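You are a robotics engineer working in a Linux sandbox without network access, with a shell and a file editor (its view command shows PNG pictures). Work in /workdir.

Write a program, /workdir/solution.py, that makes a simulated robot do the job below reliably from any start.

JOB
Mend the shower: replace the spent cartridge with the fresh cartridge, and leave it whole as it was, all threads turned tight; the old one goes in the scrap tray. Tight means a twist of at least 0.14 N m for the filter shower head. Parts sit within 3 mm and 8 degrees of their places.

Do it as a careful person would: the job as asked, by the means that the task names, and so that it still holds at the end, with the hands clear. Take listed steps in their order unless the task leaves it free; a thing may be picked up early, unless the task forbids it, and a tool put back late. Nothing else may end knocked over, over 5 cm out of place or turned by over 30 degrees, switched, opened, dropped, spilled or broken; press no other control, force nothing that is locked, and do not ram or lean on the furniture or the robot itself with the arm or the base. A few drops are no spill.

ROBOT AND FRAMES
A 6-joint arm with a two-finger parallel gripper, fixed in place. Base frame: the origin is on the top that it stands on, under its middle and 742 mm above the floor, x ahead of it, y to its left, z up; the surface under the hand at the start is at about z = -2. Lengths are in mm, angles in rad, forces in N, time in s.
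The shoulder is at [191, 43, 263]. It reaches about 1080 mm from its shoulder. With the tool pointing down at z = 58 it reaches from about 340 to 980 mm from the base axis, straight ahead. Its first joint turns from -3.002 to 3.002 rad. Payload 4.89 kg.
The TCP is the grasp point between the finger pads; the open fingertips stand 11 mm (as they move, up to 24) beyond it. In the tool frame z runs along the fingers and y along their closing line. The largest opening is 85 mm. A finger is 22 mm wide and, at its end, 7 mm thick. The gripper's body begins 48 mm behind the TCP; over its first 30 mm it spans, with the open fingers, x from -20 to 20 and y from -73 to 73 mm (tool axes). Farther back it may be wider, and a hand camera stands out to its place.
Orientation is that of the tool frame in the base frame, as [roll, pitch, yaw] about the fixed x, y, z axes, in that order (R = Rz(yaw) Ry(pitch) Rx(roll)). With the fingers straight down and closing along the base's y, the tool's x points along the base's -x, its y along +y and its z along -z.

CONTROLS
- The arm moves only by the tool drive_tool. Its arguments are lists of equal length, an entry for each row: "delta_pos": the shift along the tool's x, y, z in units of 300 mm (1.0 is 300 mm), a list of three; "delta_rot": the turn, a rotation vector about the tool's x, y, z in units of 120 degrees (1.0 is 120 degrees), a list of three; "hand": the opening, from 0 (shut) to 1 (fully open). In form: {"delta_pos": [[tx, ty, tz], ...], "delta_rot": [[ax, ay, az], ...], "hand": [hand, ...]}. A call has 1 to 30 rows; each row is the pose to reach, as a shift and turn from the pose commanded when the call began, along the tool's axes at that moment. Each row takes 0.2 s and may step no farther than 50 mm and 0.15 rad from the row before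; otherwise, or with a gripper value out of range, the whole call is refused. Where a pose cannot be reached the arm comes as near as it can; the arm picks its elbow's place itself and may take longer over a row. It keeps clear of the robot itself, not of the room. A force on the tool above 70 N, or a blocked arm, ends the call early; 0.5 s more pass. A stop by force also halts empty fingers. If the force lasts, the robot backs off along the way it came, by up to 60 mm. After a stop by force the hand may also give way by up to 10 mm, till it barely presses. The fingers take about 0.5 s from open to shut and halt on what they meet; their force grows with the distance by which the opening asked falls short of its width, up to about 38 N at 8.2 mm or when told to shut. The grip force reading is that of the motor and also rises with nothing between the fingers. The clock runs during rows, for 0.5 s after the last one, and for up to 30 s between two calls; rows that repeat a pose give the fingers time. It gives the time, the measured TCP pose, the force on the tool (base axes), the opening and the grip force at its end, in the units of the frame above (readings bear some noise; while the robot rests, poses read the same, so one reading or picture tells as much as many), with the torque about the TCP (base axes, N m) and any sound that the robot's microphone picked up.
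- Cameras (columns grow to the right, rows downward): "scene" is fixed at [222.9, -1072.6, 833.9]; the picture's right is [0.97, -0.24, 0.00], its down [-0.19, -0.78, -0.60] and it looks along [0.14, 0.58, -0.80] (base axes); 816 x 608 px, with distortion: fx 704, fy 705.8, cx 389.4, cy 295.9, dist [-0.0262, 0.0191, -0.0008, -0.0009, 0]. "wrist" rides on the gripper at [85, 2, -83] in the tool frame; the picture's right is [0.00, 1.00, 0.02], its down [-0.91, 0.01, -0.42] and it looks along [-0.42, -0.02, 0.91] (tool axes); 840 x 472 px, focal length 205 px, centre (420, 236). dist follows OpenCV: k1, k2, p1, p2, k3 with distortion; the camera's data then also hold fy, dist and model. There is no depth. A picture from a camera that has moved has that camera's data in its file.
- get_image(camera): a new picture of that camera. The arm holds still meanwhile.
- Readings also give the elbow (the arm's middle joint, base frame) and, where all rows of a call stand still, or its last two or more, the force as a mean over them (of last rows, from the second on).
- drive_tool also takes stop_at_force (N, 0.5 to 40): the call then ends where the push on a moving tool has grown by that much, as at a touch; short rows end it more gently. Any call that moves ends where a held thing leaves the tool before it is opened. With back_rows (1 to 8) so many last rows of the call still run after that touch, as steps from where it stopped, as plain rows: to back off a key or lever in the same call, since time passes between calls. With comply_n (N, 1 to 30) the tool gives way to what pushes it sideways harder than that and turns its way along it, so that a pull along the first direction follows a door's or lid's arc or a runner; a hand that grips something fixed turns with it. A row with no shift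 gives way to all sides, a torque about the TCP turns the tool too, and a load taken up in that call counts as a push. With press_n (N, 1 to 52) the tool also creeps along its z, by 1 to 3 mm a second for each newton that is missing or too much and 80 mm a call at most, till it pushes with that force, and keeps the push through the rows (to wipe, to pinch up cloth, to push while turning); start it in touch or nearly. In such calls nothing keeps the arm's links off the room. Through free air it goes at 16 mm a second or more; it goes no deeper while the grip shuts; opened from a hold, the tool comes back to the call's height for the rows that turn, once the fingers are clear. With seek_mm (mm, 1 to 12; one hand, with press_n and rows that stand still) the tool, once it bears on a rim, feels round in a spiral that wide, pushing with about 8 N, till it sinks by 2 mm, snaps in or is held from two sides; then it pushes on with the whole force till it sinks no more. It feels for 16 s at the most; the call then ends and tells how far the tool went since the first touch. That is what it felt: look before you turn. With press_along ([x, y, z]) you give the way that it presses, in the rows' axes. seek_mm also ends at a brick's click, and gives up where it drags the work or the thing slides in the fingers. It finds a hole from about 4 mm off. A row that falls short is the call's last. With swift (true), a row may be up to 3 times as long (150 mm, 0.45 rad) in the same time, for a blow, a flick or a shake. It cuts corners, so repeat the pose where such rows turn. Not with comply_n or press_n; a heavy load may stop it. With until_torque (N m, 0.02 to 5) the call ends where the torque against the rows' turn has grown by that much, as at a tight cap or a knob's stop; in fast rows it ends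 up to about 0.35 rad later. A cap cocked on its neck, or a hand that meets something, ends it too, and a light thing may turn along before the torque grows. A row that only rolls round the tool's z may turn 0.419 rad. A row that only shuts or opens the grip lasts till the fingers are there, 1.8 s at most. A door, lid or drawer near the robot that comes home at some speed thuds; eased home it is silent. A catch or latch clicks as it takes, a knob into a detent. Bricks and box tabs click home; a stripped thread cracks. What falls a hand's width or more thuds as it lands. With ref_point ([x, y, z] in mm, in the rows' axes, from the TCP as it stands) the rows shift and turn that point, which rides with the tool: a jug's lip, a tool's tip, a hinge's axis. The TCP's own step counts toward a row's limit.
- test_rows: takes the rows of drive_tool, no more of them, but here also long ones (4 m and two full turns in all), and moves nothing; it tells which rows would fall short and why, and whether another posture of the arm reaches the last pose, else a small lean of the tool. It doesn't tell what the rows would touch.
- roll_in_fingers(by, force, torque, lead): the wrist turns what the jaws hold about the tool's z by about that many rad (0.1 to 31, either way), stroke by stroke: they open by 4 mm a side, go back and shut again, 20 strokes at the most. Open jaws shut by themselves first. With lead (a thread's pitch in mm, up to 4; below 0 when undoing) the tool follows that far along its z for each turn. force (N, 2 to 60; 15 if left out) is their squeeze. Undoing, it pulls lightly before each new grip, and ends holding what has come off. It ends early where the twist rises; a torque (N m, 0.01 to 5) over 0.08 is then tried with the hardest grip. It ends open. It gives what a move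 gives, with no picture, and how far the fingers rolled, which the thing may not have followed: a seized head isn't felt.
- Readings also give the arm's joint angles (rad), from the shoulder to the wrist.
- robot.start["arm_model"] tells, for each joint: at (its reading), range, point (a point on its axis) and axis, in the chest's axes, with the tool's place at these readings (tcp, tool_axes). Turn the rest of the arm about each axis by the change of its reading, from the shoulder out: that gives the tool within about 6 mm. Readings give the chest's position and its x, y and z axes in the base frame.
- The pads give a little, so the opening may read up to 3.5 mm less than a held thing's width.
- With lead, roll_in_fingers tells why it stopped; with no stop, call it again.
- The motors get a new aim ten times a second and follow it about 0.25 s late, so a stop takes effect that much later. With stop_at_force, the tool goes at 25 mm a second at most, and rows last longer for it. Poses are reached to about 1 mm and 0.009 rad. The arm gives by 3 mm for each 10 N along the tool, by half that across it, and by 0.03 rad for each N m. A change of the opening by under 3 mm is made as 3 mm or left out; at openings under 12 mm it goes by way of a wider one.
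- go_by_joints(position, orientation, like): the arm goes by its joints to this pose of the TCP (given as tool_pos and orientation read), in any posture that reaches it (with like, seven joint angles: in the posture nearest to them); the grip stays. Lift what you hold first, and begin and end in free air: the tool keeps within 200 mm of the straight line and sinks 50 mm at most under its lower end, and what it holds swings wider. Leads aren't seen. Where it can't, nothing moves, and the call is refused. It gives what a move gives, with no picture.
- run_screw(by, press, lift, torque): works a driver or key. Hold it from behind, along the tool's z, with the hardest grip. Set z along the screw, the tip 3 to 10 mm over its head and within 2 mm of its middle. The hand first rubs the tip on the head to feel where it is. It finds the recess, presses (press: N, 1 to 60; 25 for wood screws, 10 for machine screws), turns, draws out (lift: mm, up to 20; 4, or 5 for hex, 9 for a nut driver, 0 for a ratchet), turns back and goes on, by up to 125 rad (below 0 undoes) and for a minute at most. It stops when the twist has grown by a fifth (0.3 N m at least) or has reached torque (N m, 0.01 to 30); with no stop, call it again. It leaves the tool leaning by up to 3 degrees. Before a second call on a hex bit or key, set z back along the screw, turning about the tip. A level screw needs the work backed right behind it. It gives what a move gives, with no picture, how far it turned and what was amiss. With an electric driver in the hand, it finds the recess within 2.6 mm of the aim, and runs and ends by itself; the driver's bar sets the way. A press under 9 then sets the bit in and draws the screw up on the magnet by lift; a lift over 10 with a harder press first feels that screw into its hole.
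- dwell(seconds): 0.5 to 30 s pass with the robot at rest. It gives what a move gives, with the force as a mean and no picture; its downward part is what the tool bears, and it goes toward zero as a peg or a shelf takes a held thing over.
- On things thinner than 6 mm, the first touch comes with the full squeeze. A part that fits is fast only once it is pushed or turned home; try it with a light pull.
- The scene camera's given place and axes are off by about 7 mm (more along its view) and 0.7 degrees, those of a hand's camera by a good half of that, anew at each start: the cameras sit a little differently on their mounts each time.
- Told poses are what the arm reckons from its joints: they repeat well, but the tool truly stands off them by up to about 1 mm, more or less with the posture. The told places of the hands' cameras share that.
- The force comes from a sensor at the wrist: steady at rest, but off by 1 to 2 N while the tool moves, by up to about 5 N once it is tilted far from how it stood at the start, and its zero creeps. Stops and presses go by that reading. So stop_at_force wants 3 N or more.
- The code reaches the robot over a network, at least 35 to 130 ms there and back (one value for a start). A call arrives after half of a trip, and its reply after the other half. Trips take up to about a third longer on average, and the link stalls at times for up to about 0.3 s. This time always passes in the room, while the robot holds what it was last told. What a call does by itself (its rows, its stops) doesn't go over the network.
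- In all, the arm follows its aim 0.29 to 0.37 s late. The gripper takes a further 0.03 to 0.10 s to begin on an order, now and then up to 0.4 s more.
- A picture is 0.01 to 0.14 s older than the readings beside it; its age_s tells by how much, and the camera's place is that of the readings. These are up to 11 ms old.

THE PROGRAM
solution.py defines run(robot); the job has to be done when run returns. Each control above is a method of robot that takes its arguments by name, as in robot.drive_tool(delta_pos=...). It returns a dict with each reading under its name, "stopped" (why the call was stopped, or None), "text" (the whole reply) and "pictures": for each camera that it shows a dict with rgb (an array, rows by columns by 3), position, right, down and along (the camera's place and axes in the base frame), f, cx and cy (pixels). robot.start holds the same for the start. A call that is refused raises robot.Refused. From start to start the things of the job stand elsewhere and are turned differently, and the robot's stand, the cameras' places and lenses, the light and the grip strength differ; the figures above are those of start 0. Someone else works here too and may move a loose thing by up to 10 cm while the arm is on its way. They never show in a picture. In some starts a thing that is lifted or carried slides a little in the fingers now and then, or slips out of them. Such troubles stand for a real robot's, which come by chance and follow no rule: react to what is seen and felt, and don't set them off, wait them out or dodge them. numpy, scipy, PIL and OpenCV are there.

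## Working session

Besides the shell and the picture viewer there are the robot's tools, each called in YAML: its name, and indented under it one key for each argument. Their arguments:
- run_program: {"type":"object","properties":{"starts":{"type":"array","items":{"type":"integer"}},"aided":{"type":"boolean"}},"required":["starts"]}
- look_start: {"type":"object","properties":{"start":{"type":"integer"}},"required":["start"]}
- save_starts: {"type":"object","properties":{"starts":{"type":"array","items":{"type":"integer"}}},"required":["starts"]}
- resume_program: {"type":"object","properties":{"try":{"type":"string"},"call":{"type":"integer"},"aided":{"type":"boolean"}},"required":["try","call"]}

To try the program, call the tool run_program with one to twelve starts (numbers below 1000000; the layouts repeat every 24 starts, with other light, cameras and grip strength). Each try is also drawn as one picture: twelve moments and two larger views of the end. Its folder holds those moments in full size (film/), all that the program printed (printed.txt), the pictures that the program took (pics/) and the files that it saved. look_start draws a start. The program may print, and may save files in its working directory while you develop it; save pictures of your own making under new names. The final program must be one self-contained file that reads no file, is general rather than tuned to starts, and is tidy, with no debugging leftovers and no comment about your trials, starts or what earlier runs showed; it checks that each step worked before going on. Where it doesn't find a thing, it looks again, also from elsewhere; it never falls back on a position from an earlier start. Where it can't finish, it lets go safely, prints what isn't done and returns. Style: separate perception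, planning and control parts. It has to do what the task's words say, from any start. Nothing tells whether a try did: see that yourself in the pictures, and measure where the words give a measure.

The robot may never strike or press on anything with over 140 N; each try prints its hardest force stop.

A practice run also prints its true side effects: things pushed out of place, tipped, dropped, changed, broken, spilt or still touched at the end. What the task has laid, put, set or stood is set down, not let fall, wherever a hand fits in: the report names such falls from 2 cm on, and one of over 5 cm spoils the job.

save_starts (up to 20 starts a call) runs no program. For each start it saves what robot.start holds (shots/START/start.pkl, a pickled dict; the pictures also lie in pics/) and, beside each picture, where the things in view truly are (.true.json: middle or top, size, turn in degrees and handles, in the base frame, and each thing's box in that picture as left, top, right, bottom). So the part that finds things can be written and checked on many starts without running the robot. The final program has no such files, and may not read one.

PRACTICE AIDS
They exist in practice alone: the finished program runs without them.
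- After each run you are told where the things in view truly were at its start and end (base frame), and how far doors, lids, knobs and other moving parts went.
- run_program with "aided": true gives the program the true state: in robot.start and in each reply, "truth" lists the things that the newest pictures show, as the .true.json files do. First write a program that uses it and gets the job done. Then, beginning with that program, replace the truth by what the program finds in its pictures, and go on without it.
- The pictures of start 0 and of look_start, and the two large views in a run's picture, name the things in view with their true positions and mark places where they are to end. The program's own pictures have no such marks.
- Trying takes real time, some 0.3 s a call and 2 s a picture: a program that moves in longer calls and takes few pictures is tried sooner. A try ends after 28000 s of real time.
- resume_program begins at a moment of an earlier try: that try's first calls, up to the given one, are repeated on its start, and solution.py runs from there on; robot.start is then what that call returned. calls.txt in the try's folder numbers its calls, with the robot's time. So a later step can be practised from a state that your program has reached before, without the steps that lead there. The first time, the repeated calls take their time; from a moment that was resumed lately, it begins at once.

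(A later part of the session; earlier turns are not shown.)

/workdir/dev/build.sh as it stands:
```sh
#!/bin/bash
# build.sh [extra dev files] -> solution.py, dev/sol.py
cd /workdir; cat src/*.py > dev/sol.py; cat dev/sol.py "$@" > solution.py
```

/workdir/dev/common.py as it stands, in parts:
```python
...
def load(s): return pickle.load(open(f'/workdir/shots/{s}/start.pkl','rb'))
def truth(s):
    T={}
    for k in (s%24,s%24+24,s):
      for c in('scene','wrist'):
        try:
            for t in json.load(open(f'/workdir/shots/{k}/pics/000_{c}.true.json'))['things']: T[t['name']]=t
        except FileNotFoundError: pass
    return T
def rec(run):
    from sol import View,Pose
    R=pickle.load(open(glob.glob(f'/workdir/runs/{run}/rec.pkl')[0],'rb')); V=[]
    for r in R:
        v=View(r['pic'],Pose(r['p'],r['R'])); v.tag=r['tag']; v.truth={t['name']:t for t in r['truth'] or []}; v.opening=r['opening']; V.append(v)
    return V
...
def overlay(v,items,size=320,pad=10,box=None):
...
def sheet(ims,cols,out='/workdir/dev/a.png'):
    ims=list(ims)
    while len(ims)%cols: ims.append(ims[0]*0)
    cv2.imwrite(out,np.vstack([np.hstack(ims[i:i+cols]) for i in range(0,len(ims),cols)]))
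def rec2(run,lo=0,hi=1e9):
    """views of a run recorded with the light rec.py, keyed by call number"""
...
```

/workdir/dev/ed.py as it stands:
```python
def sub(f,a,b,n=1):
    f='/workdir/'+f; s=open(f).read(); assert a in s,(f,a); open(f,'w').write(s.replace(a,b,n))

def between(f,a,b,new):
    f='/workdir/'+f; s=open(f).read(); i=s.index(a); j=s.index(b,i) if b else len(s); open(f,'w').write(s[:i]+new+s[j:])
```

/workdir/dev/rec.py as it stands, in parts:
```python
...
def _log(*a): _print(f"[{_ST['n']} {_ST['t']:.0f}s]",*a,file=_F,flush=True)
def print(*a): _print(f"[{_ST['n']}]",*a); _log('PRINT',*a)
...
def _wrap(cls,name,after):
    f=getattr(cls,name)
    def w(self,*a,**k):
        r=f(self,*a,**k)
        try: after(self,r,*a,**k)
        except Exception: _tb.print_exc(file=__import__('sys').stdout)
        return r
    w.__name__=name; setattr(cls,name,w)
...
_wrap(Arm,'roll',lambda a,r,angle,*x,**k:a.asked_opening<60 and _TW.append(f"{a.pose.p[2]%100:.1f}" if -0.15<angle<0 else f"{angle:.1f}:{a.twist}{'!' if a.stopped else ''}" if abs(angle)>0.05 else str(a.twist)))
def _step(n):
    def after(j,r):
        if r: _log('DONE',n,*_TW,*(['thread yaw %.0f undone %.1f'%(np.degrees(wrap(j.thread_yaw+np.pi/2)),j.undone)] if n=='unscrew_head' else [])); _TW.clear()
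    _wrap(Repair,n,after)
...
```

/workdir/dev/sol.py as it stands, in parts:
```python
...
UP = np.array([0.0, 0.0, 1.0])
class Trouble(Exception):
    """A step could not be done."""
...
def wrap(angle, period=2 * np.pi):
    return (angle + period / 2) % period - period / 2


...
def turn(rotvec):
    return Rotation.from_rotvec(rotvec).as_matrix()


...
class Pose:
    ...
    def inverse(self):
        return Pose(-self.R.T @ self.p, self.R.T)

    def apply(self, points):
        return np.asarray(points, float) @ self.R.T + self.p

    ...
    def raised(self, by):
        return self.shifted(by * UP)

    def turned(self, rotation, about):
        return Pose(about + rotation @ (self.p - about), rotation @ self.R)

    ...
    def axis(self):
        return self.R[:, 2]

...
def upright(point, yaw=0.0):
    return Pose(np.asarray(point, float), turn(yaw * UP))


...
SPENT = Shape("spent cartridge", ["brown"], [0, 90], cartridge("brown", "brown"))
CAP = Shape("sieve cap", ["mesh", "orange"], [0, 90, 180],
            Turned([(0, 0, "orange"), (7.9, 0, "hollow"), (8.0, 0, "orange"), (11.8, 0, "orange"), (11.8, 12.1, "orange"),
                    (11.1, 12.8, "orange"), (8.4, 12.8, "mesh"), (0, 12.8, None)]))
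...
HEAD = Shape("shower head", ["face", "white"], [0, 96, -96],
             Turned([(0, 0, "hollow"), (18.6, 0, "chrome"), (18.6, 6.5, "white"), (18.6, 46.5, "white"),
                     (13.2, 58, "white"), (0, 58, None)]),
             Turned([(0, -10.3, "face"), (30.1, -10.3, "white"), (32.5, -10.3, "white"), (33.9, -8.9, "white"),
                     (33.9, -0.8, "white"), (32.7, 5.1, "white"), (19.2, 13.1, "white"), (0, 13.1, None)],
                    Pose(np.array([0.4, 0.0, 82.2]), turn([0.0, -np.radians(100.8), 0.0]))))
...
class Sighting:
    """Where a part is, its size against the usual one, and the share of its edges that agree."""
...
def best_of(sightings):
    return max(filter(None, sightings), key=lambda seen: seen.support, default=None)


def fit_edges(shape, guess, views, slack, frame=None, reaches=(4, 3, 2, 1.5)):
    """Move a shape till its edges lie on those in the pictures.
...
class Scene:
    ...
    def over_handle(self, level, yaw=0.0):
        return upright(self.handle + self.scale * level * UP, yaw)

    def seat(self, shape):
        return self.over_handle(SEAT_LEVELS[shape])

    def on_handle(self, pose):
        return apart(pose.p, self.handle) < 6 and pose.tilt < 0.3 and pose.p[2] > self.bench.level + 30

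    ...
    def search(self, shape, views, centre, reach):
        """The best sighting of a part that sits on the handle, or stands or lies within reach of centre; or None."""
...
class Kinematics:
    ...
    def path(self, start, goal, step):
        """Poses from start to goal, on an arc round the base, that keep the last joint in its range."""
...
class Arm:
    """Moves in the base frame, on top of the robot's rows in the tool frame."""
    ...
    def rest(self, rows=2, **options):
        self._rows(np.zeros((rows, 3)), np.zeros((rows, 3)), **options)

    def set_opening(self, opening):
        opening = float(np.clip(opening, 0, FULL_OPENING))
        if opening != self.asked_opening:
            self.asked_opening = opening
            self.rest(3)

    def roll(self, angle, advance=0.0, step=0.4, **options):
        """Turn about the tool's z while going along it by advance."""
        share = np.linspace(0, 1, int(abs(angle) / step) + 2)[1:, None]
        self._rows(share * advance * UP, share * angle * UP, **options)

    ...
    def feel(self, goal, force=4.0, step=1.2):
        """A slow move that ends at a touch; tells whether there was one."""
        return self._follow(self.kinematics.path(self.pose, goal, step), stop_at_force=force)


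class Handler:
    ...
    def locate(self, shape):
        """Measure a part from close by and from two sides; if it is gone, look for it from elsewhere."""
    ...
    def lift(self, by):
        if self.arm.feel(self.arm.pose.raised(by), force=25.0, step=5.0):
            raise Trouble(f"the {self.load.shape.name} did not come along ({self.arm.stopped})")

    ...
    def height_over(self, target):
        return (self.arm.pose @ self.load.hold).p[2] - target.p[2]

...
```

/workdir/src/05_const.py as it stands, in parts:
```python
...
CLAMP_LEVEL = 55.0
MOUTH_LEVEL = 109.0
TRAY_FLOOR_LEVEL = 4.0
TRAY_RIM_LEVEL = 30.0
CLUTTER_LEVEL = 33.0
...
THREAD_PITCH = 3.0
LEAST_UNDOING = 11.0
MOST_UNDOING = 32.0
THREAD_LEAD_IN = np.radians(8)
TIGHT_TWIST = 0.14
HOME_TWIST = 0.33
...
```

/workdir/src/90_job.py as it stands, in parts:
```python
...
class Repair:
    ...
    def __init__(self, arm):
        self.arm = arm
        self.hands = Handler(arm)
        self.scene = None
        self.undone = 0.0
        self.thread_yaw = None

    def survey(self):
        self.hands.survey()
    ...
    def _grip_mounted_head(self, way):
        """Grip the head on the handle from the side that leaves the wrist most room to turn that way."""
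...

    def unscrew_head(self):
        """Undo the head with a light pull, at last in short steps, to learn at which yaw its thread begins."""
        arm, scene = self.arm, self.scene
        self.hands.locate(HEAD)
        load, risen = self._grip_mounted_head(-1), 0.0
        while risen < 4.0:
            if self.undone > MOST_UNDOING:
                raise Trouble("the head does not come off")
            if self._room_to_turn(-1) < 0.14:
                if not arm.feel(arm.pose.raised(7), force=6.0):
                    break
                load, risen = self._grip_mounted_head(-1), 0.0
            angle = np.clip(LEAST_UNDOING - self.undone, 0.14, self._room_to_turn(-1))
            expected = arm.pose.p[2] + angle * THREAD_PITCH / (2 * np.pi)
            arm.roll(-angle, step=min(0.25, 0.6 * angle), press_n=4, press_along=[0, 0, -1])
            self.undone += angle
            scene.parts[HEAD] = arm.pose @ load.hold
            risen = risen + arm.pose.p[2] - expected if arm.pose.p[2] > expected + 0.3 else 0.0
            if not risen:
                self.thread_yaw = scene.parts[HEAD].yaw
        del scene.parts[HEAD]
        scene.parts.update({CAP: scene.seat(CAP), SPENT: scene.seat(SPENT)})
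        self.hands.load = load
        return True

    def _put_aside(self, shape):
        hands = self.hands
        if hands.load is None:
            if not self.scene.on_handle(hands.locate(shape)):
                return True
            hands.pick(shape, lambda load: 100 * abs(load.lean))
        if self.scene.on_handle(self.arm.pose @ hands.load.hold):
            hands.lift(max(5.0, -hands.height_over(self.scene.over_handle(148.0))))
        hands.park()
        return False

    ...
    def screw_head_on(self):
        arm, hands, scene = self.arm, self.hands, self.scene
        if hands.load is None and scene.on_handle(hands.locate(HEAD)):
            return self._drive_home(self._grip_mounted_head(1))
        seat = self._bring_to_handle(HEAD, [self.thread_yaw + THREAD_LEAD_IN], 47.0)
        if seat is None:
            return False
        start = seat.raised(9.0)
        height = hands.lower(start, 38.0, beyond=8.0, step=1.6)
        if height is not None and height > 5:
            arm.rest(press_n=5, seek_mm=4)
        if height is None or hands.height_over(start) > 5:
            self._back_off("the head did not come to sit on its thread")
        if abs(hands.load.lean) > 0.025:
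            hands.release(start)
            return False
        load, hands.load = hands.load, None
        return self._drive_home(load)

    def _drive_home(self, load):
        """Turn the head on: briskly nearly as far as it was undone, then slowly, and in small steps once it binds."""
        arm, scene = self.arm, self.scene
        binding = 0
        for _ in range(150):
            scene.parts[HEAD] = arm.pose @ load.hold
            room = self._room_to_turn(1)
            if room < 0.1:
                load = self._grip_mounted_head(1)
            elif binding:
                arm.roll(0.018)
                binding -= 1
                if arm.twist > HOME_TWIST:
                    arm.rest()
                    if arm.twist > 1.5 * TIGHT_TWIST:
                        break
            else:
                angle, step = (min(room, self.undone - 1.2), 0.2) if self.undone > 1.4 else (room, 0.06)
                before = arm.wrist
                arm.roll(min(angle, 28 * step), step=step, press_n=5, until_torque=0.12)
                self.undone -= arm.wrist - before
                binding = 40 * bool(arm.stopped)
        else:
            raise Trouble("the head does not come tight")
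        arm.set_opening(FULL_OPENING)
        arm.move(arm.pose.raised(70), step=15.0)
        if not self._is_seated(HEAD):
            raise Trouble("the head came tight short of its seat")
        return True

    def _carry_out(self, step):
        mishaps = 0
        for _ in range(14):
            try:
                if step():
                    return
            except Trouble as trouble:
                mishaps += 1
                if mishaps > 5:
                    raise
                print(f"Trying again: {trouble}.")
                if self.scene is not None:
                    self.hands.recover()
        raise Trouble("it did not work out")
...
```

View /workdir/runs/023_start27/film.png

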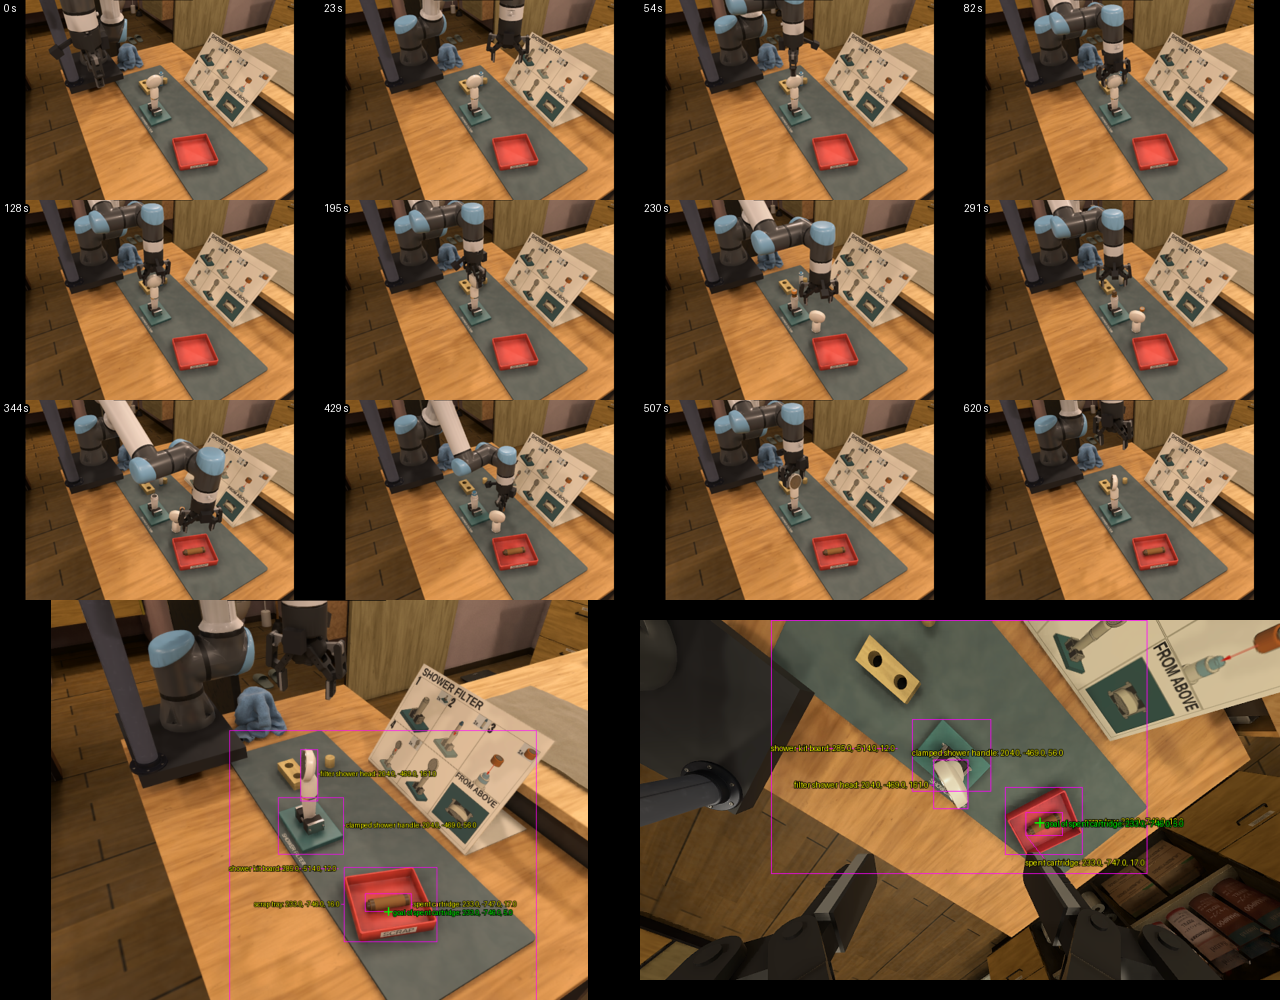

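```bash
cd /workdir && PYTHONPATH=dev python - <<'E'
from ed import *
J='src/90_job.py'
sub(J,'''    def unscrew_head(self):
        """Undo the head with a light pull, at last in short steps, to learn at which yaw its thread begins."""
        arm, scene = self.arm, self.scene
        self.hands.locate(HEAD)
''','''    def _undo_head(self):
        """Undo the head with a light pull, at last in short steps, to learn at which yaw its thread begins."""
        arm, scene = self.arm, self.scene
''')
sub(J,"np.clip(LEAST_UNDOING - self.undone","np.clip(self.least_undoing - self.undone")
sub(J,'''        del scene.parts[HEAD]
        scene.parts.update({CAP: scene.seat(CAP), SPENT: scene.seat(SPENT)})
        self.hands.load = load
        return True
''','''        del scene.parts[HEAD]
        self.hands.load = load
        self.least_undoing = max(LEAST_UNDOING, self.undone - 1.5)

    def _lift_off_handle(self):
        self.hands.lift(max(5.0, -self.hands.height_over(self.scene.over_handle(CLEAR_LEVEL))))

    def unscrew_head(self):
        scene = self.scene
        if scene.on_handle(self.hands.locate(HEAD)):
            self._undo_head()
        scene.parts.update({CAP: scene.seat(CAP), SPENT: scene.seat(SPENT)})
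        return True
''')
sub(J,"            hands.lift(max(5.0, -hands.height_over(self.scene.over_handle(148.0))))\n","            self._lift_off_handle()\n")
sub(J,'''        self.undone = 0.0
''','''        self.undone = 0.0
        self.least_undoing = LEAST_UNDOING
        self.restarts = 0
''')
sub(J,"            return self._drive_home(self._grip_mounted_head(1))\n","            self._drive_home(self._grip_mounted_head(1))\n            return self._head_faces_right()\n")
sub(J,'''        if abs(hands.load.lean) > 0.025:''','''        arm.rest(5, press_n=7)
        if abs(hands.load.lean) > 0.025:''')
sub(J,'''        return self._drive_home(load)
''','''        self._drive_home(load)
        return self._head_faces_right()
''')
sub(J,'''            raise Trouble("the head came tight short of its seat")
        return True
''','''            raise Trouble("the head came tight short of its seat")

    def _head_faces_right(self):
        """Whether the tight head is in line with the clamp. If not, it comes off to start its thread elsewhere."""
        askew = wrap(self.scene.parts[HEAD].yaw + np.pi / 2 - self.scene.bench.plate.yaw, np.pi)
        if abs(askew) < MOST_ASKEW:
            return True
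        if self.restarts == MOST_RESTARTS:
            print(f"The head is tight, but {np.degrees(abs(askew)):.0f} degrees out of line with the clamp.")
            return True
        self.restarts, self.undone = self.restarts + 1, 0.0
        self._undo_head()
        self.thread_yaw -= askew
        self._lift_off_handle()
        return False
''')
C='src/05_const.py'
sub(C,'LEAST_UNDOING = 11.0','LEAST_UNDOING = 9.0')
sub(C,'THREAD_LEAD_IN = np.radians(8)\n','THREAD_LEAD_IN = np.radians(3)\nMOST_ASKEW = np.radians(6)\nMOST_RESTARTS = 3\n')
sub(C,'MOUTH_LEVEL = 109.0\n','MOUTH_LEVEL = 109.0\nCLEAR_LEVEL = 148.0\n')
sub('dev/rec.py',"def _step(n):","_wrap(Repair,'_undo_head',lambda j,r:j.restarts and print('REDO'))\n_wrap(Repair,'_drive_home',lambda j,r,l:_log('ASKEW %.1f'%np.degrees(wrap(j.scene.parts[HEAD].yaw+np.pi/2-j.scene.bench.plate.yaw,np.pi))))\ndef _step(n):")
E
dev/build.sh dev/rec.py
cat > dev/sm.py <<'E'
import sys,re,glob
for r in sorted(glob.glob(f'/workdir/runs/{sys.argv[1]}_start*')):
    t=open(r+'/trace.txt').read(); g=lambda p:re.findall(p,t)
    sup=sorted((float(b),a) for a,b in g(r'find (\w+) .* sup ([\d.]+)'))[:2]
    print(r.split('start')[1],'askew',*g(r'ASKEW (\S+)'),'end',*g(r'END yaw off (.*)'),'| tw',*g(r'DONE screw.* (\S+)'),'| low',*g(r'lower \w+ \w+ (\S+)'),'| sup',*[f'{a}:{b}' for b,a in sup],'| srch',*[a+':'+b for a,b in g(r'search (\w+) \w+ \d (\S+)')][:8],'| slid',*g(r'SLID (\w+)'),'| real',*g(r'real (\d+)'))
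E
```

```text
(no output)
```

run_program:
  starts: [26,41,42,25,30,31,28,32,33,34]
  aided: true

```text
start 26: the program ran to its end; ended at 504 s after 253 calls; force stops 0; side effects: none; picture: runs/024_start26/film.png
truly, at the start (base frame, mm): clamped shower handle middle [935.0, 80.0, -47.0], turned 75.0 degrees; fresh cartridge middle [940.0, -182.0, -58.0], turned 49.0 degrees; filter shower head middle [935.0, 80.0, 62.0], turned -64.0 degrees; scrap tray top [932.0, 321.0, -99.0], turned 139.0 degrees; shower filter leaflet middle [653.0, 26.0, 22.0], turned 98.0 degrees; brown hand towel middle [300.0, 16.0, 2.0], its own corners [[416.0, 277.0, 2.0], [104.0, 219.0, 2.0], [187.0, -236.0, 2.0], [499.0, -177.0, 2.0]], 100% lying open
truly, at the end (base frame, mm): clamped shower handle middle [935.0, 80.0, -47.0], turned 75.0 degrees; filter shower head middle [935.0, 80.0, 60.0], turned 77.0 degrees; spent cartridge middle [914.0, 322.0, -87.0], turned -145.0 degrees; scrap tray top [929.0, 321.0, -99.0], turned 139.0 degrees; shower kit board middle [928.0, 64.0, -92.0], turned 99.0 degrees; shower filter leaflet middle [653.0, 26.0, 22.0], turned 98.0 degrees; scrap tray middle [929.0, 321.0, -87.0], turned 139.0 degrees
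[252] The shower is mended.

start 41: the program ran to its end; ended at 622 s after 346 calls; force stops 0; side effects: none; picture: runs/024_start41/film.png
truly, at the start (base frame, mm): clamped shower handle middle [901.0, 42.0, -54.0], turned 126.0 degrees; fresh cartridge middle [925.0, -224.0, -65.0], turned -55.0 degrees; filter shower head middle [901.0, 42.0, 49.0], turned 126.0 degrees; scrap tray top [957.0, 253.0, -104.0], turned 137.0 degrees; brown hand towel middle [303.0, 25.0, -3.0], its own corners [[430.0, 281.0, -2.0], [116.0, 236.0, -2.0], [180.0, -221.0, -2.0], [494.0, -176.0, -2.0]], 100% lying open; shower filter leaflet middle [639.0, 75.0, 17.0], turned 97.0 degrees
truly, at the end (base frame, mm): clamped shower handle middle [901.0, 42.0, -54.0], turned 126.0 degrees; filter shower head middle [901.0, 42.0, 49.0], turned 124.0 degrees; spent cartridge middle [946.0, 241.0, -92.0], turned -148.0 degrees; scrap tray top [957.0, 253.0, -104.0], turned 137.0 degrees; shower kit board middle [922.0, 22.0, -98.0], turned 95.0 degrees; shower filter leaflet middle [639.0, 75.0, 17.0], turned 97.0 degrees; scrap tray middle [957.0, 253.0, -92.0], turned 137.0 degrees
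[189] TRAY MOVED
[247] Trying again: the sieve cap is no longer where it was.
[345] The shower is mended.

start 42: the program ran to its end; ended at 591 s after 318 calls; force stops 0; side effects: none; picture: runs/024_start42/film.png
truly, at the start (base frame, mm): clamped shower handle middle [899.0, 129.0, -52.0], turned 141.0 degrees; fresh cartridge middle [965.0, -94.0, -63.0], turned -48.0 degrees; filter shower head middle [899.0, 129.0, 53.0], turned -25.0 degrees; scrap tray top [941.0, 399.0, -102.0], turned 101.0 degrees; shower filter leaflet middle [640.0, 124.0, 18.0], turned 98.0 degrees; brown hand towel middle [293.0, 107.0, -1.0], its own corners [[402.0, 371.0, -1.0], [92.0, 305.0, -1.0], [187.0, -147.0, -1.0], [497.0, -80.0, -1.0]], 100% lying open
truly, at the end (base frame, mm): clamped shower handle middle [899.0, 129.0, -52.0], turned 141.0 degrees; filter shower head middle [899.0, 129.0, 51.0], turned 143.0 degrees; spent cartridge middle [942.0, 400.0, -91.0], turned -3.0 degrees; scrap tray top [942.0, 399.0, -102.0], turned 101.0 degrees; shower kit board middle [933.0, 175.0, -96.0], turned 101.0 degrees; shower filter leaflet middle [640.0, 124.0, 18.0], turned 98.0 degrees; scrap tray middle [942.0, 399.0, -91.0], turned 101.0 degrees
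[317] The shower is mended.

start 25: the program ran to its end; ended at 7315 s after 2371 calls; force stops 0; side effects: none; picture: runs/024_start25/film.png
truly, at the start (base frame, mm): clamped shower handle middle [286.0, -462.0, 55.0], turned -72.0 degrees; fresh cartridge middle [312.0, -246.0, 44.0], turned -10.0 degrees; filter shower head middle [286.0, -462.0, 164.0], turned 120.0 degrees; scrap tray top [207.0, -790.0, 3.0], turned 134.0 degrees; shower kit board middle [270.0, -545.0, 10.0], turned -93.0 degrees; shower filter leaflet middle [549.0, -573.0, 124.0], turned -93.0 degrees
truly, at the end (base frame, mm): clamped shower handle middle [287.0, -464.0, 55.0], turned -76.0 degrees; filter shower head middle [287.0, -463.0, 162.0], turned 23.0 degrees; spent cartridge middle [201.0, -799.0, 15.0], turned 58.0 degrees; scrap tray top [206.0, -787.0, 3.0], turned 133.0 degrees; shower kit board middle [270.0, -545.0, 10.0], turned -93.0 degrees; shower filter leaflet middle [549.0, -573.0, 124.0], turned -93.0 degrees
[202] Trying again: a move was cut short (stopped in row 9: the held thing left the tool; the commanded pose is now the measured one).
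[610] Trying again: the head does not come tight.
[628] HANDLE MOVED
[969] Trying again: the head does not come tight.
[987] HANDLE MOVED
[1337] Trying again: the head does not come tight.
[1680] Trying again: the head does not come tight.
[2023] Trying again: the head does not come tight.
[2368] Stopped because the head does not come tight. Not done: screw head on.

start 30: the program ran to its end; ended at 531 s after 279 calls; force stops 0; side effects: none; picture: runs/024_start30/film.png
truly, at the start (base frame, mm): clamped shower handle middle [432.0, -98.0, 60.0], turned -44.0 degrees; fresh cartridge middle [394.0, 74.0, 48.0], turned 173.0 degrees; filter shower head middle [432.0, -98.0, 168.0], turned 101.0 degrees; scrap tray top [632.0, -347.0, 7.0], turned 113.0 degrees
truly, at the end (base frame, mm): clamped shower handle middle [432.0, -98.0, 60.0], turned -44.0 degrees; filter shower head middle [432.0, -98.0, 167.0], turned -47.0 degrees; spent cartridge middle [630.0, -347.0, 19.0], turned -157.0 degrees; scrap tray top [632.0, -347.0, 7.0], turned 113.0 degrees; shower kit board middle [518.0, -142.0, 14.0], turned -51.0 degrees; shower filter leaflet middle [726.0, 54.0, 128.0], turned -49.0 degrees
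[278] The shower is mended.

start 31: the program ran to its end; ended at 640 s after 358 calls; force stops 0; side effects: none; picture: runs/024_start31/film.png
truly, at the start (base frame, mm): clamped shower handle middle [405.0, -462.0, 57.0], turned -37.0 degrees; fresh cartridge middle [311.0, -289.0, 46.0], turned 30.0 degrees; filter shower head middle [405.0, -462.0, 166.0], turned -37.0 degrees; scrap tray top [393.0, -696.0, 4.0], turned -34.0 degrees
truly, at the end (base frame, mm): clamped shower handle middle [405.0, -462.0, 57.0], turned -37.0 degrees; filter shower head middle [405.0, -462.0, 166.0], turned -34.0 degrees; spent cartridge middle [402.0, -696.0, 16.0], turned 87.0 degrees; scrap tray top [393.0, -696.0, 4.0], turned -34.0 degrees; shower kit board middle [386.0, -440.0, 11.0], turned -78.0 degrees; shower filter leaflet middle [679.0, -416.0, 125.0], turned -80.0 degrees; scrap tray middle [393.0, -696.0, 15.0], turned -34.0 degrees
[357] The shower is mended.

start 28: the program ran to its end; ended at 731 s after 423 calls; force stops 0; side effects: none; picture: runs/024_start28/film.png
truly, at the start (base frame, mm): clamped shower handle middle [266.0, -483.0, 60.0], turned -79.0 degrees; fresh cartridge middle [282.0, -321.0, 49.0], turned 8.0 degrees; filter shower head middle [266.0, -483.0, 164.0], turned 37.0 degrees; scrap tray top [211.0, -773.0, 9.0], turned -84.0 degrees; shower kit board middle [247.0, -560.0, 16.0], turned -90.0 degrees
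truly, at the end (base frame, mm): clamped shower handle middle [266.0, -482.0, 60.0], turned -79.0 degrees; filter shower head middle [266.0, -482.0, 163.0], turned -77.0 degrees; spent cartridge middle [213.0, -770.0, 21.0], turned -84.0 degrees; scrap tray top [212.0, -772.0, 9.0], turned -84.0 degrees; shower kit board middle [247.0, -560.0, 16.0], turned -90.0 degrees; shower filter leaflet middle [547.0, -588.0, 130.0], turned -94.0 degrees
[365] REDO
[422] The shower is mended.

start 32: the program ran to its end; ended at 712 s after 386 calls; force stops 0; side effects: none; picture: runs/024_start32/film.png
truly, at the start (base frame, mm): clamped shower handle middle [326.0, -525.0, 58.0], turned -74.0 degrees; fresh cartridge middle [356.0, -287.0, 47.0], turned -158.0 degrees; filter shower head middle [326.0, -525.0, 163.0], turned 141.0 degrees; scrap tray top [342.0, -769.0, 7.0], turned 59.0 degrees; shower kit board middle [348.0, -538.0, 14.0], turned -87.0 degrees; scrap tray middle [342.0, -769.0, 19.0], turned 59.0 degrees
truly, at the end (base frame, mm): clamped shower handle middle [326.0, -524.0, 58.0], turned -74.0 degrees; filter shower head middle [326.0, -524.0, 161.0], turned -75.0 degrees; spent cartridge middle [336.0, -774.0, 19.0], turned -46.0 degrees; scrap tray top [342.0, -769.0, 7.0], turned 59.0 degrees; shower kit board middle [348.0, -538.0, 14.0], turned -87.0 degrees; shower filter leaflet middle [632.0, -503.0, 128.0], turned -85.0 degrees; scrap tray middle [342.0, -769.0, 19.0], turned 59.0 degrees
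[332] REDO
[385] The shower is mended.

start 33: the program ran to its end; ended at 639 s after 365 calls; force stops 0; side effects: none; picture: runs/024_start33/film.png
truly, at the start (base frame, mm): clamped shower handle middle [391.0, -453.0, 57.0], turned -61.0 degrees; fresh cartridge middle [352.0, -235.0, 46.0], turned 168.0 degrees; filter shower head middle [391.0, -453.0, 164.0], turned -61.0 degrees; scrap tray top [404.0, -713.0, 4.0], turned -172.0 degrees
truly, at the end (base frame, mm): clamped shower handle middle [390.0, -453.0, 57.0], turned -61.0 degrees; filter shower head middle [390.0, -453.0, 164.0], turned -64.0 degrees; spent cartridge middle [402.0, -688.0, 16.0], turned 128.0 degrees; scrap tray top [404.0, -713.0, 4.0], turned -172.0 degrees; shower kit board middle [381.0, -476.0, 11.0], turned -80.0 degrees; shower filter leaflet middle [663.0, -447.0, 125.0], turned -79.0 degrees; scrap tray middle [404.0, -713.0, 15.0], turned -172.0 degrees
[364] The shower is mended.

start 34: the program ran to its end; ended at 583 s after 352 calls; force stops 0; side effects: none; picture: runs/024_start34/film.png
truly, at the start (base frame, mm): clamped shower handle middle [373.0, -446.0, 57.0], turned -76.0 degrees; fresh cartridge middle [361.0, -134.0, 46.0], turned -44.0 degrees; filter shower head middle [373.0, -446.0, 166.0], turned -76.0 degrees; scrap tray top [393.0, -644.0, 4.0], turned -145.0 degrees
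truly, at the end (base frame, mm): clamped shower handle middle [373.0, -447.0, 57.0], turned -76.0 degrees; filter shower head middle [373.0, -447.0, 166.0], turned -77.0 degrees; spent cartridge middle [392.0, -642.0, 16.0], turned -56.0 degrees; scrap tray top [393.0, -644.0, 4.0], turned -145.0 degrees; shower kit board middle [361.0, -389.0, 11.0], turned -79.0 degrees; scrap tray middle [393.0, -644.0, 14.0], turned -145.0 degrees; shower filter leaflet middle [652.0, -337.0, 125.0], turned -79.0 degrees
[351] The shower is mended.
```

```bash
cd /workdir && python dev/sm.py 024
```

```text
25 askew end -81.0 | tw | low -1.2 -0.9 -8.5 None -0.2 1.2 | sup shower:1.11 shower:1.13 | srch fresh:1.13 fresh:1.29 | slid spent | real 11911
26 askew 1.7 end 2.0 | tw 0.87 | low -0.6 -0.8 -10.5 None 0.4 -1.4 | sup spent:1.06 spent:1.08 | srch fresh:1.08 | slid spent | real 626
28 askew -13.6 1.6 end 2.0 | tw 0.82 | low -2.8 -1.9 -8.5 None -1.9 -1.5 -2.2 | sup shower:1.04 shower:1.06 | srch fresh:1.18 | slid | real 873
30 askew -2.9 end -3.0 | tw 0.52 | low -0.4 -0.9 -11.0 None -0.9 -1.6 | sup shower:0.88 shower:1.02 | srch fresh:1.06 shower:None | slid sieve | real 654
31 askew 3.6 end 3.0 | tw 0.38 | low -1.4 -1.6 -10.9 None -1.2 -0.8 | sup shower:0.99 shower:1.09 | srch fresh:1.14 | slid spent | real 754
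32 askew -6.2 -1.3 end -1.0 | tw 0.68 | low -1.7 -3.0 -11.4 None -2.3 -3.2 -3.3 | sup shower:1.1 shower:1.13 | srch fresh:1.17 | slid spent | real 850
33 askew -3.6 end -3.0 | tw 0.77 | low -1.3 -1.4 -11.4 None -1.0 2.0 | sup spent:1.11 shower:1.18 | srch fresh:1.18 | slid | real 750
34 askew -1.8 end -1.0 | tw 0.39 | low -1.3 -1.0 -9.4 None -1.6 0.6 | sup shower:1.12 shower:1.14 | srch fresh:1.16 | slid spent | real 690
41 askew -1.7 end -2.0 | tw 0.53 | low -1.7 -0.4 -8.8 None -0.4 -1.5 | sup shower:0.97 shower:1.06 | srch fresh:1.10 sieve:1.29 | slid shower spent | real 732
42 askew 2.3 end 2.0 | tw 0.79 | low -0.2 0.8 -4.9 None -0.1 0.3 | sup shower:1.01 shower:1.07 | srch fresh:1.14 | slid spent | real 694
```

```bash
cd /workdir && awk -F'[][ ]' '$2>=200 && $2<=640' runs/024_start25/trace.txt | cut -c1-190; grep "real" runs/024_start25/trace.txt | cut -c1-420; sed -n 266,300p runs/024_start25/calls.txt | cut -c1-140
```

```text
[200 349s]  picked fresh cartridge op 23.6/23.2 grip 0 31.5 lean -0 [-0.4  0.  92.8] err [-0.7  0.3  0.4] tilt 0/0
[202 353s] STOP stopped in row 9: the held thing left the tool; the commanded pose is now the measured one [311.5, -357.2, 227.9] [-0.1, 0.3, -0.1] 0.0
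[202 353s]    extra {'heard': 'thud'}
[202 353s] PRINT Trying again: a move was cut short (stopped in row 9: the held thing left the tool; the commanded pose is now the measured one).
[214 377s]   search fresh cartridge 4 1.29 err [-0.9  0.2  0.7] tilt 0/0
[218 390s]   find fresh cartridge 2 [ 315.6 -280.5   -1.3] moved [ 0.5  0.3 -0.9] tilt 0 sup 1.33 err [-0.4  0.5 -0.3] tilt 0/0
[224 399s]  picked fresh cartridge op 23.6/23.2 grip 0 31.9 lean -0 [-0.1 -0.  92.2] err [-0.3 -0.5 -0.3] tilt 0/0
[230 411s]   lower fresh cartridge None [-0.3 -0.1 -9.9] [-0.2, -0.1, 0.2] err [-0.7 -0.2 -0.3] tilt 0/1
[239 427s]   find fresh cartridge 2 [ 285.4 -462.1   47.6] moved [-0.1 -0.2 -0.3] tilt 0 sup 1.27 err [-0.6 -0.1 -0.4] tilt 0/0
[239 427s] DONE insert_fresh_cartridge
[243 435s]   find sieve cap 2 [ 173.6 -530.2   -0.8] moved [ 0.  -0.1 -0.3] tilt 0 sup 1.32 err [-0.4 -0.2  0.8] tilt 0/0
[249 444s]  picked sieve cap op 24.4/24.4 grip 0 17.0 lean -0 [ 0.1  0.  26.1] err [-0.4 -0.1  0.8] tilt 0/0
[254 453s]   lower sieve cap -0.2 [ 0.2 -0.1 -0.2] [-0.1, 0.5, 1.2] err [-0.4 -0.2  0.3] tilt 0/0
[261 465s]   find sieve cap 2 [ 285.3 -462.4  131.6] moved [-0.1 -0.3 -0.3] tilt 0 sup 1.44 err [-0.7 -0.4  0.2] tilt 0/0
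[261 465s] DONE refit_cap
[265 472s]   find shower head 2 [ 285.7 -610.7   -0.6] moved [-0.2  0.   0.1] tilt 0 sup 1.17 err [-0.3  0.3  0.7] tilt 0/0 dyaw -0.0
[272 484s]  picked shower head op 70.0/70.0 grip 0 32.1 lean -0 [-0.5 -0.  91.1] err [-0.4  0.2  0.7] tilt 0/0 dyaw -0.0
[280 499s]   lower shower head 1.2 [ 1.1 -0.8  1.2] [0.1, 0.4, 0.7] err [ 1.  -1.   0.3] tilt 0/4 dyaw -0.3
[610 1633s] PRINT Trying again: the head does not come tight.
[628 1671s] PRINT HANDLE MOVED
[632 1678s]   find shower head 2 [ 285.1 -462.6  101.9] moved [ 0.  -0.1  0.2] tilt 0 sup 1.19 err [ 0.1 -0.6  0.2] tilt 0/0 dyaw 0.3
[2372 7315s] real 11911 cpu 74 3.6:0.03 3.2:0.07 3.1:0.03 3.1:0.05 3.1:0.09 0.6:0.03 1.7:0.04 0.8:0.06 1.7:0.07 1.5:-0.02 1.7:0.04 1.5:0.06 1.7:0.04 1.5:0.04 1.7:0.03 1.5:0.07 1.7:0.05 1.5:0.01 1.7:-0.01 1.5:0.04 1.7:0.08 1.5:0.06 1.7:0.04 1.5:0.05 1.7:0.02 1.5:0.06 1.7:0.05 1.5:0.02 1.7:0.06 1.5:0.05 1.7:0.06 1.5:0.09 1.7:0.08 1.5:0.08 1.7:0.07 1.5:0.07 1.7:0.06 1.5:0.08 1.7:0.08 1.5:0.04 1.7:0.04 1.5:0.07 1.7:0.04 
266 476.7 s drive_tool
267 476.7 s get_image
268 480.2 s drive_tool
269 481.4 s drive_tool
270 482.7 s drive_tool
271 484.2 s drive_tool
272 485.5 s drive_tool
273 488.8 s drive_tool
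274 488.9 s get_image
275 490.4 s drive_tool
276 491.7 s drive_tool
277 493.0 s drive_tool
278 497.9 s drive_tool
279 499.4 s drive_tool
280 501.1 s drive_tool
281 505.4 s drive_tool
282 506.9 s drive_tool
283 509.2 s drive_tool
284 510.6 s drive_tool
285 516.1 s drive_tool
286 517.6 s drive_tool
287 519.9 s drive_tool
288 521.2 s drive_tool
289 522.5 s drive_tool
290 523.8 s drive_tool
291 525.2 s drive_tool
292 530.3 s drive_tool
293 532.2 s drive_tool
294 534.5 s drive_tool
295 535.8 s drive_tool
296 537.1 s drive_tool
297 538.4 s drive_tool
298 539.9 s drive_tool
299 544.6 s drive_tool
300 546.1 s drive_tool
```

```bash
cd /workdir/dev && cat > t3.py <<'E'
from common import *; from sol import *
import re,os
ims=[]
for d in sorted(glob.glob('../runs/02[134]_start*')):
    run=os.path.basename(d)
    if not os.path.exists(d+'/rec.pkl'): continue
    m=re.search(r'scale (\S+)',open(d+'/trace.txt').read())
    if not m: continue
    sc=float(m.group(1)); o=[]
    for r in pickle.load(open(d+'/rec.pkl','rb')):
        if 'carry_over' not in r['tag'] or not 60<r['opening']<75: continue
        v=rec2(run,r['n'],r['n'])[r['n']]; t=v.truth['filter shower head']
        part=upright(v.tool.p-(5+82.2*sc)*UP,v.tool.yaw+np.pi*(abs(wrap(np.radians(t['yaw']-90)-v.tool.yaw))>1.5))
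        frame=Pose(v.tool.apply(5*UP),v.tool.R)
        F=[fit_edges(HEAD,Sighting(part.turned(turn(a*v.tool.R[:,1]),frame.p),sc),[v],[0.7,0.4,2,0.01,0.1,0.05,0.005],frame,(3,2,1.5,1.5)) for a in (-.1,-.05,0,.05,.1)]
        f=best_of(F); h=v.tool.inverse()@f.pose
        k=fit_edges(HEAD,Sighting(part,sc),[v],[0.7,0.4,2,0.005,0.005,0.05,0.005],frame,(3,2,1.5))
        o.append(f"{t['tilt']}: {np.degrees(np.arctan2(-h.axis[0],-h.axis[2])):.1f} {f.support:.2f}/{k.support:.2f} {'F' if h.R[0,0]>0 else 'B'}")
        if t['tilt']>1: ims.append(overlay(v,[(HEAD,f)],280))
    print(run,*o,sep=' | ')
sheet(ims[:4],4)
E
python t3.py
```

```text
021_start12 | 0: -0.5 0.88/0.87 B | 0: -0.1 0.82/0.83 B
021_start17 | 1: 0.1 0.90/0.91 B | 0: 0.3 0.83/0.83 B
021_start18
021_start35
023_start27 | 1: -0.3 0.87/0.86 B | 1: -0.4 0.72/0.71 F
023_start28 | 1: 0.3 0.67/0.67 F | 0: -0.4 0.57/0.51 F
023_start29 | 0: 0.8 0.66/0.65 F | 0: -0.5 0.85/0.83 F
023_start37 | 0: -0.2 0.90/0.89 B | 0: -0.2 0.89/0.91 B
023_start45 | 5: 4.9 0.63/0.42 F | 1: -0.3 0.80/0.79 F
023_start59 | 0: 0.3 0.86/0.81 F | 0: 1.3 0.64/0.63 F
024_start25 | 1: -6.5 0.22/0.21 B | 0: 5.3 0.12/0.06 B
024_start26 | 0: 0.1 0.85/0.87 B | 1: -0.5 0.83/0.83 B
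024_start28 | 0: -0.1 0.77/0.77 F | 1: -0.6 0.74/0.73 F | 1: -0.1 0.73/0.74 F
024_start30 | 0: -0.2 0.74/0.73 B | 0: -0.5 0.85/0.84 B
024_start31 | 1: -0.5 0.80/0.78 B | 0: -0.0 0.75/0.75 F
024_start32 | 1: -0.4 0.86/0.84 B | 0: 0.2 0.81/0.82 F | 1: -0.2 0.85/0.86 B
024_start33 | 0: -0.1 0.86/0.87 B | 1: -0.6 0.89/0.87 B
024_start34 | 0: -0.4 0.88/0.86 B | 0: 0.3 0.85/0.86 B
024_start41 | 1: -0.6 0.87/0.82 B | 0: 0.1 0.82/0.81 B
024_start42 | 1: -0.9 0.65/0.78 F | 0: -0.2 0.79/0.82 F
```

View /workdir/dev/a.png

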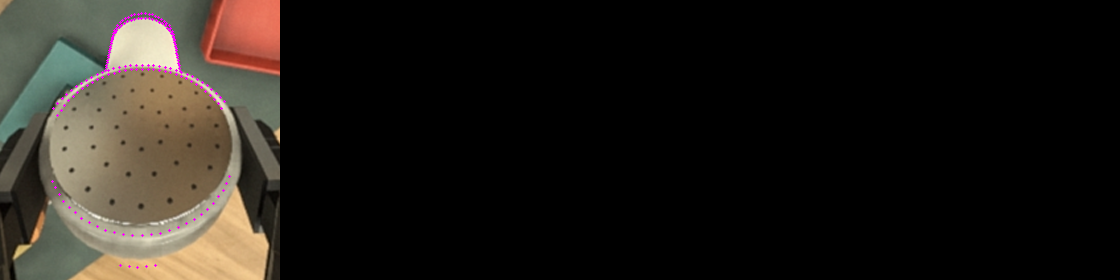

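```bash
cd /workdir && cat > dev/e_thr.py <<'E'


def run(robot):
    a=Arm(robot); a.asked_opening=3.0; n0=Arm._note; L={}
    def note(s,r): n0(s,r); L['r']=r
    Arm._note=note; L['r']=robot.start
    def show(t):
        r=L['r']; h=[x for x in r.get('truth') or [] if 'head' in x['name']]
        print(t,r['tool_pos'],r['wrist_force'],r['wrist_torque'],r.get('heard',''),(r['stopped'] or '')[:20],h and (h[0]['centre'],h[0]['tilt'],h[0]['yaw']))
    show('start'); a.rest(5,press_n=7); show('press')
    for i in range(6): a.roll(0.6,step=0.2,press_n=5,until_torque=0.12); show('roll')
    print(a.feel(a.pose.raised(7),force=6.0)); show('pull')
E
dev/build.sh dev/e_thr.py
```

```text
(no output)
```

resume_program:
  try: "024_start25"
  call: 279
  aided: true

```text
start 25: the program ran to its end; ended at 511 s after 8 calls; force stops 0; side effects: sh head is still touched; picture: runs/025_start25/film.png
truly, at the start (base frame, mm): clamped shower handle middle [286.0, -462.0, 55.0], turned -72.0 degrees; fresh cartridge middle [312.0, -246.0, 44.0], turned -10.0 degrees; filter shower head middle [286.0, -462.0, 164.0], turned 120.0 degrees; scrap tray top [207.0, -790.0, 3.0], turned 134.0 degrees; shower kit board middle [270.0, -545.0, 10.0], turned -93.0 degrees; shower filter leaflet middle [549.0, -573.0, 124.0], turned -93.0 degrees
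truly, at the end (base frame, mm): clamped shower handle middle [286.0, -462.0, 55.0], turned -72.0 degrees; filter shower head middle [286.0, -462.0, 172.0], turned -158.0 degrees; spent cartridge middle [201.0, -799.0, 15.0], turned 58.0 degrees; scrap tray top [206.0, -787.0, 3.0], turned 133.0 degrees; shower kit board middle [270.0, -545.0, 10.0], turned -93.0 degrees; shower filter leaflet middle [549.0, -573.0, 124.0], turned -93.0 degrees; scrap tray middle [206.0, -787.0, 14.0], turned 133.0 degrees
start [285.6, -462.6, 204.1] [0.1, 0.4, 0.7] [-0.05, 0.06, 0.02]  stopped in row 5: th ([285.0, -462.0, 173.0], 4, 48.0)
press [285.6, -462.8, 204.0] [-0.3, 1.5, 5.4] [-0.01, 0.01, 0.04]   ([285.0, -462.0, 173.0], 4, 48.0)
roll [286.0, -462.5, 204.0] [1.2, 1.4, 5.8] [0.04, -0.08, 0.03]   ([287.0, -461.0, 173.0], 4, 14.0)
roll [285.8, -462.9, 204.0] [2.0, -0.9, 5.4] [-0.06, -0.07, 0.05]   ([287.0, -462.0, 173.0], 3, -21.0)
roll [285.3, -463.0, 204.1] [0.9, -0.8, 2.8] [-0.09, 0.04, 0.05]   ([287.0, -462.0, 173.0], 4, -55.0)
roll [285.3, -462.7, 204.0] [0.4, -1.8, 5.0] [-0.2, 0.12, 0.04]   ([287.0, -463.0, 173.0], 3, -90.0)
roll [284.9, -463.1, 203.9] [0.0, -0.8, 5.5] [0.06, 0.21, 0.03]   ([286.0, -463.0, 173.0], 3, -124.0)
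roll [285.0, -462.4, 204.0] [-0.8, -0.7, 3.5] [-0.01, 0.22, 0.03]   ([285.0, -463.0, 173.0], 2, -159.0)
True
pull [285.6, -462.6, 203.5] [0.0, 0.0, -0.5] [0.03, 0.06, 0.03]  stopped in row 5: th ([286.0, -462.0, 172.0], 0, -158.0)
```

```bash
cd /workdir && python - <<'E'
s=open('dev/e_thr.py').read(); s=s[:s.index("    show('start')")]; open('dev/e_thr0.py','w').write(s)
open('dev/e_thr.py','w').write(s+'''    a.rest(5,press_n=7); a.roll(3.6,step=0.2,press_n=5,until_torque=0.12); show('roll')
    a.set_opening(85); show('open'); a.rest(); show('rest'); a.roll(-np.pi); a.set_opening(3); show('shut')
    a.roll(1.6,step=0.2,press_n=5,until_torque=0.12); show('roll')
    print(a.feel(a.pose.raised(14),force=6.0)); show('pull')
    a.roll(1.6,step=0.2,press_n=5,until_torque=0.12); show('roll')
''')
E
dev/build.sh dev/e_thr.py
```

```text
(no output)
```

resume_program:
  try: "024_start25"
  call: 279
  aided: true

```text
start 25: the program ran to its end; ended at 519 s after 9 calls; force stops 0; side effects: sh head is still touched; picture: runs/026_start25/film.png
truly, at the start (base frame, mm): clamped shower handle middle [286.0, -462.0, 55.0], turned -72.0 degrees; fresh cartridge middle [312.0, -246.0, 44.0], turned -10.0 degrees; filter shower head middle [286.0, -462.0, 164.0], turned 120.0 degrees; scrap tray top [207.0, -790.0, 3.0], turned 134.0 degrees; shower kit board middle [270.0, -545.0, 10.0], turned -93.0 degrees; shower filter leaflet middle [549.0, -573.0, 124.0], turned -93.0 degrees
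truly, at the end (base frame, mm): clamped shower handle middle [286.0, -462.0, 55.0], turned -72.0 degrees; filter shower head middle [286.0, -462.0, 171.0], turned 18.0 degrees; spent cartridge middle [201.0, -799.0, 15.0], turned 58.0 degrees; scrap tray top [206.0, -787.0, 3.0], turned 133.0 degrees; shower kit board middle [270.0, -545.0, 10.0], turned -93.0 degrees; shower filter leaflet middle [549.0, -573.0, 124.0], turned -93.0 degrees; scrap tray middle [206.0, -787.0, 14.0], turned 133.0 degrees
roll [285.3, -463.0, 204.0] [-0.4, -0.1, 3.9] [0.04, 0.17, 0.02]   ([286.0, -463.0, 173.0], 2, -159.0)
open [285.4, -463.0, 204.0] [0.2, 0.2, 0.1] [-0.03, 0.07, 0.0]   ([286.0, -462.0, 172.0], 0, -159.0)
rest [285.4, -463.0, 204.0] [0.3, 0.5, 0.1] [-0.06, 0.08, 0.01]   ([286.0, -462.0, 172.0], 0, -159.0)
shut [285.7, -462.6, 203.2] [0.1, 0.7, 3.0] [0.01, 0.11, -0.01]   ([286.0, -462.0, 172.0], 0, -159.0)
roll [285.1, -462.3, 202.6] [-0.1, 0.9, 3.2] [-0.03, 0.07, 0.06]   ([286.0, -462.0, 172.0], 0, 109.0)
True
pull [285.1, -462.3, 202.6] [0.0, 0.7, 0.4] [-0.07, 0.09, 0.05]  stopped in row 5: th ([286.0, -462.0, 172.0], 0, 109.0)
roll [285.5, -461.7, 201.5] [-2.1, 6.0, 3.5] [-0.08, 0.03, 0.05]   ([286.0, -462.0, 171.0], 0, 18.0)
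```

```bash
cd /workdir && grep -c extra runs/024_start25/trace.txt; grep "DONE unscrew" runs/024_start25/trace.txt | rev | cut -c1-70 | rev; grep real runs/024_start25/trace.txt | tr ' ' '\n' | grep -n '!' | head -3; cp dev/e_thr0.py dev/e_thr.py; cat >> dev/e_thr.py <<'E'
    show('start')
    for i in range(4):
        a.set_opening(85); a.roll(-np.pi); a.set_opening(3); show('shut')
        for j in range(2): a.roll(np.pi/2,step=0.06,press_n=5,until_torque=0.12); show('roll')
    print(a.feel(a.pose.raised(14),force=6.0)); show('pull')
E
dev/build.sh dev/e_thr.py; sed -n 301,326p runs/024_start25/calls.txt | cut -d' ' -f1,2 | tr '\n' ';'
```

```text
1
301 548.4;302 549.6;303 551.1;304 557.0;305 558.9;306 561.2;307 562.5;308 563.8;309 565.1;310 566.6;311 568.4;312 574.9;313 578.4;314 580.3;315 582.6;316 583.9;317 585.4;318 595.9;319 601.8;320 603.6;321 605.9;322 607.4;323 615.1;324 620.8;325 622.7;326 625.0;bash: rev: command not found
bash: rev: command not found
```

```bash
cd /workdir && tail -n 8 solution.py && grep "DONE unscrew" runs/024_start25/trace.txt | tail -c 80
```

```text
    def show(t):
        r=L['r']; h=[x for x in r.get('truth') or [] if 'head' in x['name']]
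        print(t,r['tool_pos'],r['wrist_force'],r['wrist_torque'],r.get('heard',''),(r['stopped'] or '')[:20],h and (h[0]['centre'],h[0]['tilt'],h[0]['yaw']))
    show('start')
    for i in range(4):
        a.set_opening(85); a.roll(-np.pi); a.set_opening(3); show('shut')
        for j in range(2): a.roll(np.pi/2,step=0.06,press_n=5,until_torque=0.12); show('roll')
    print(a.feel(a.pose.raised(14),force=6.0)); show('pull')
0 2.1 2.2 2.3 2.3 3.1 3.1 3.2 3.3 3.3 3.4 4.2 6.2 8.8 thread yaw 45 undone 18.0
```

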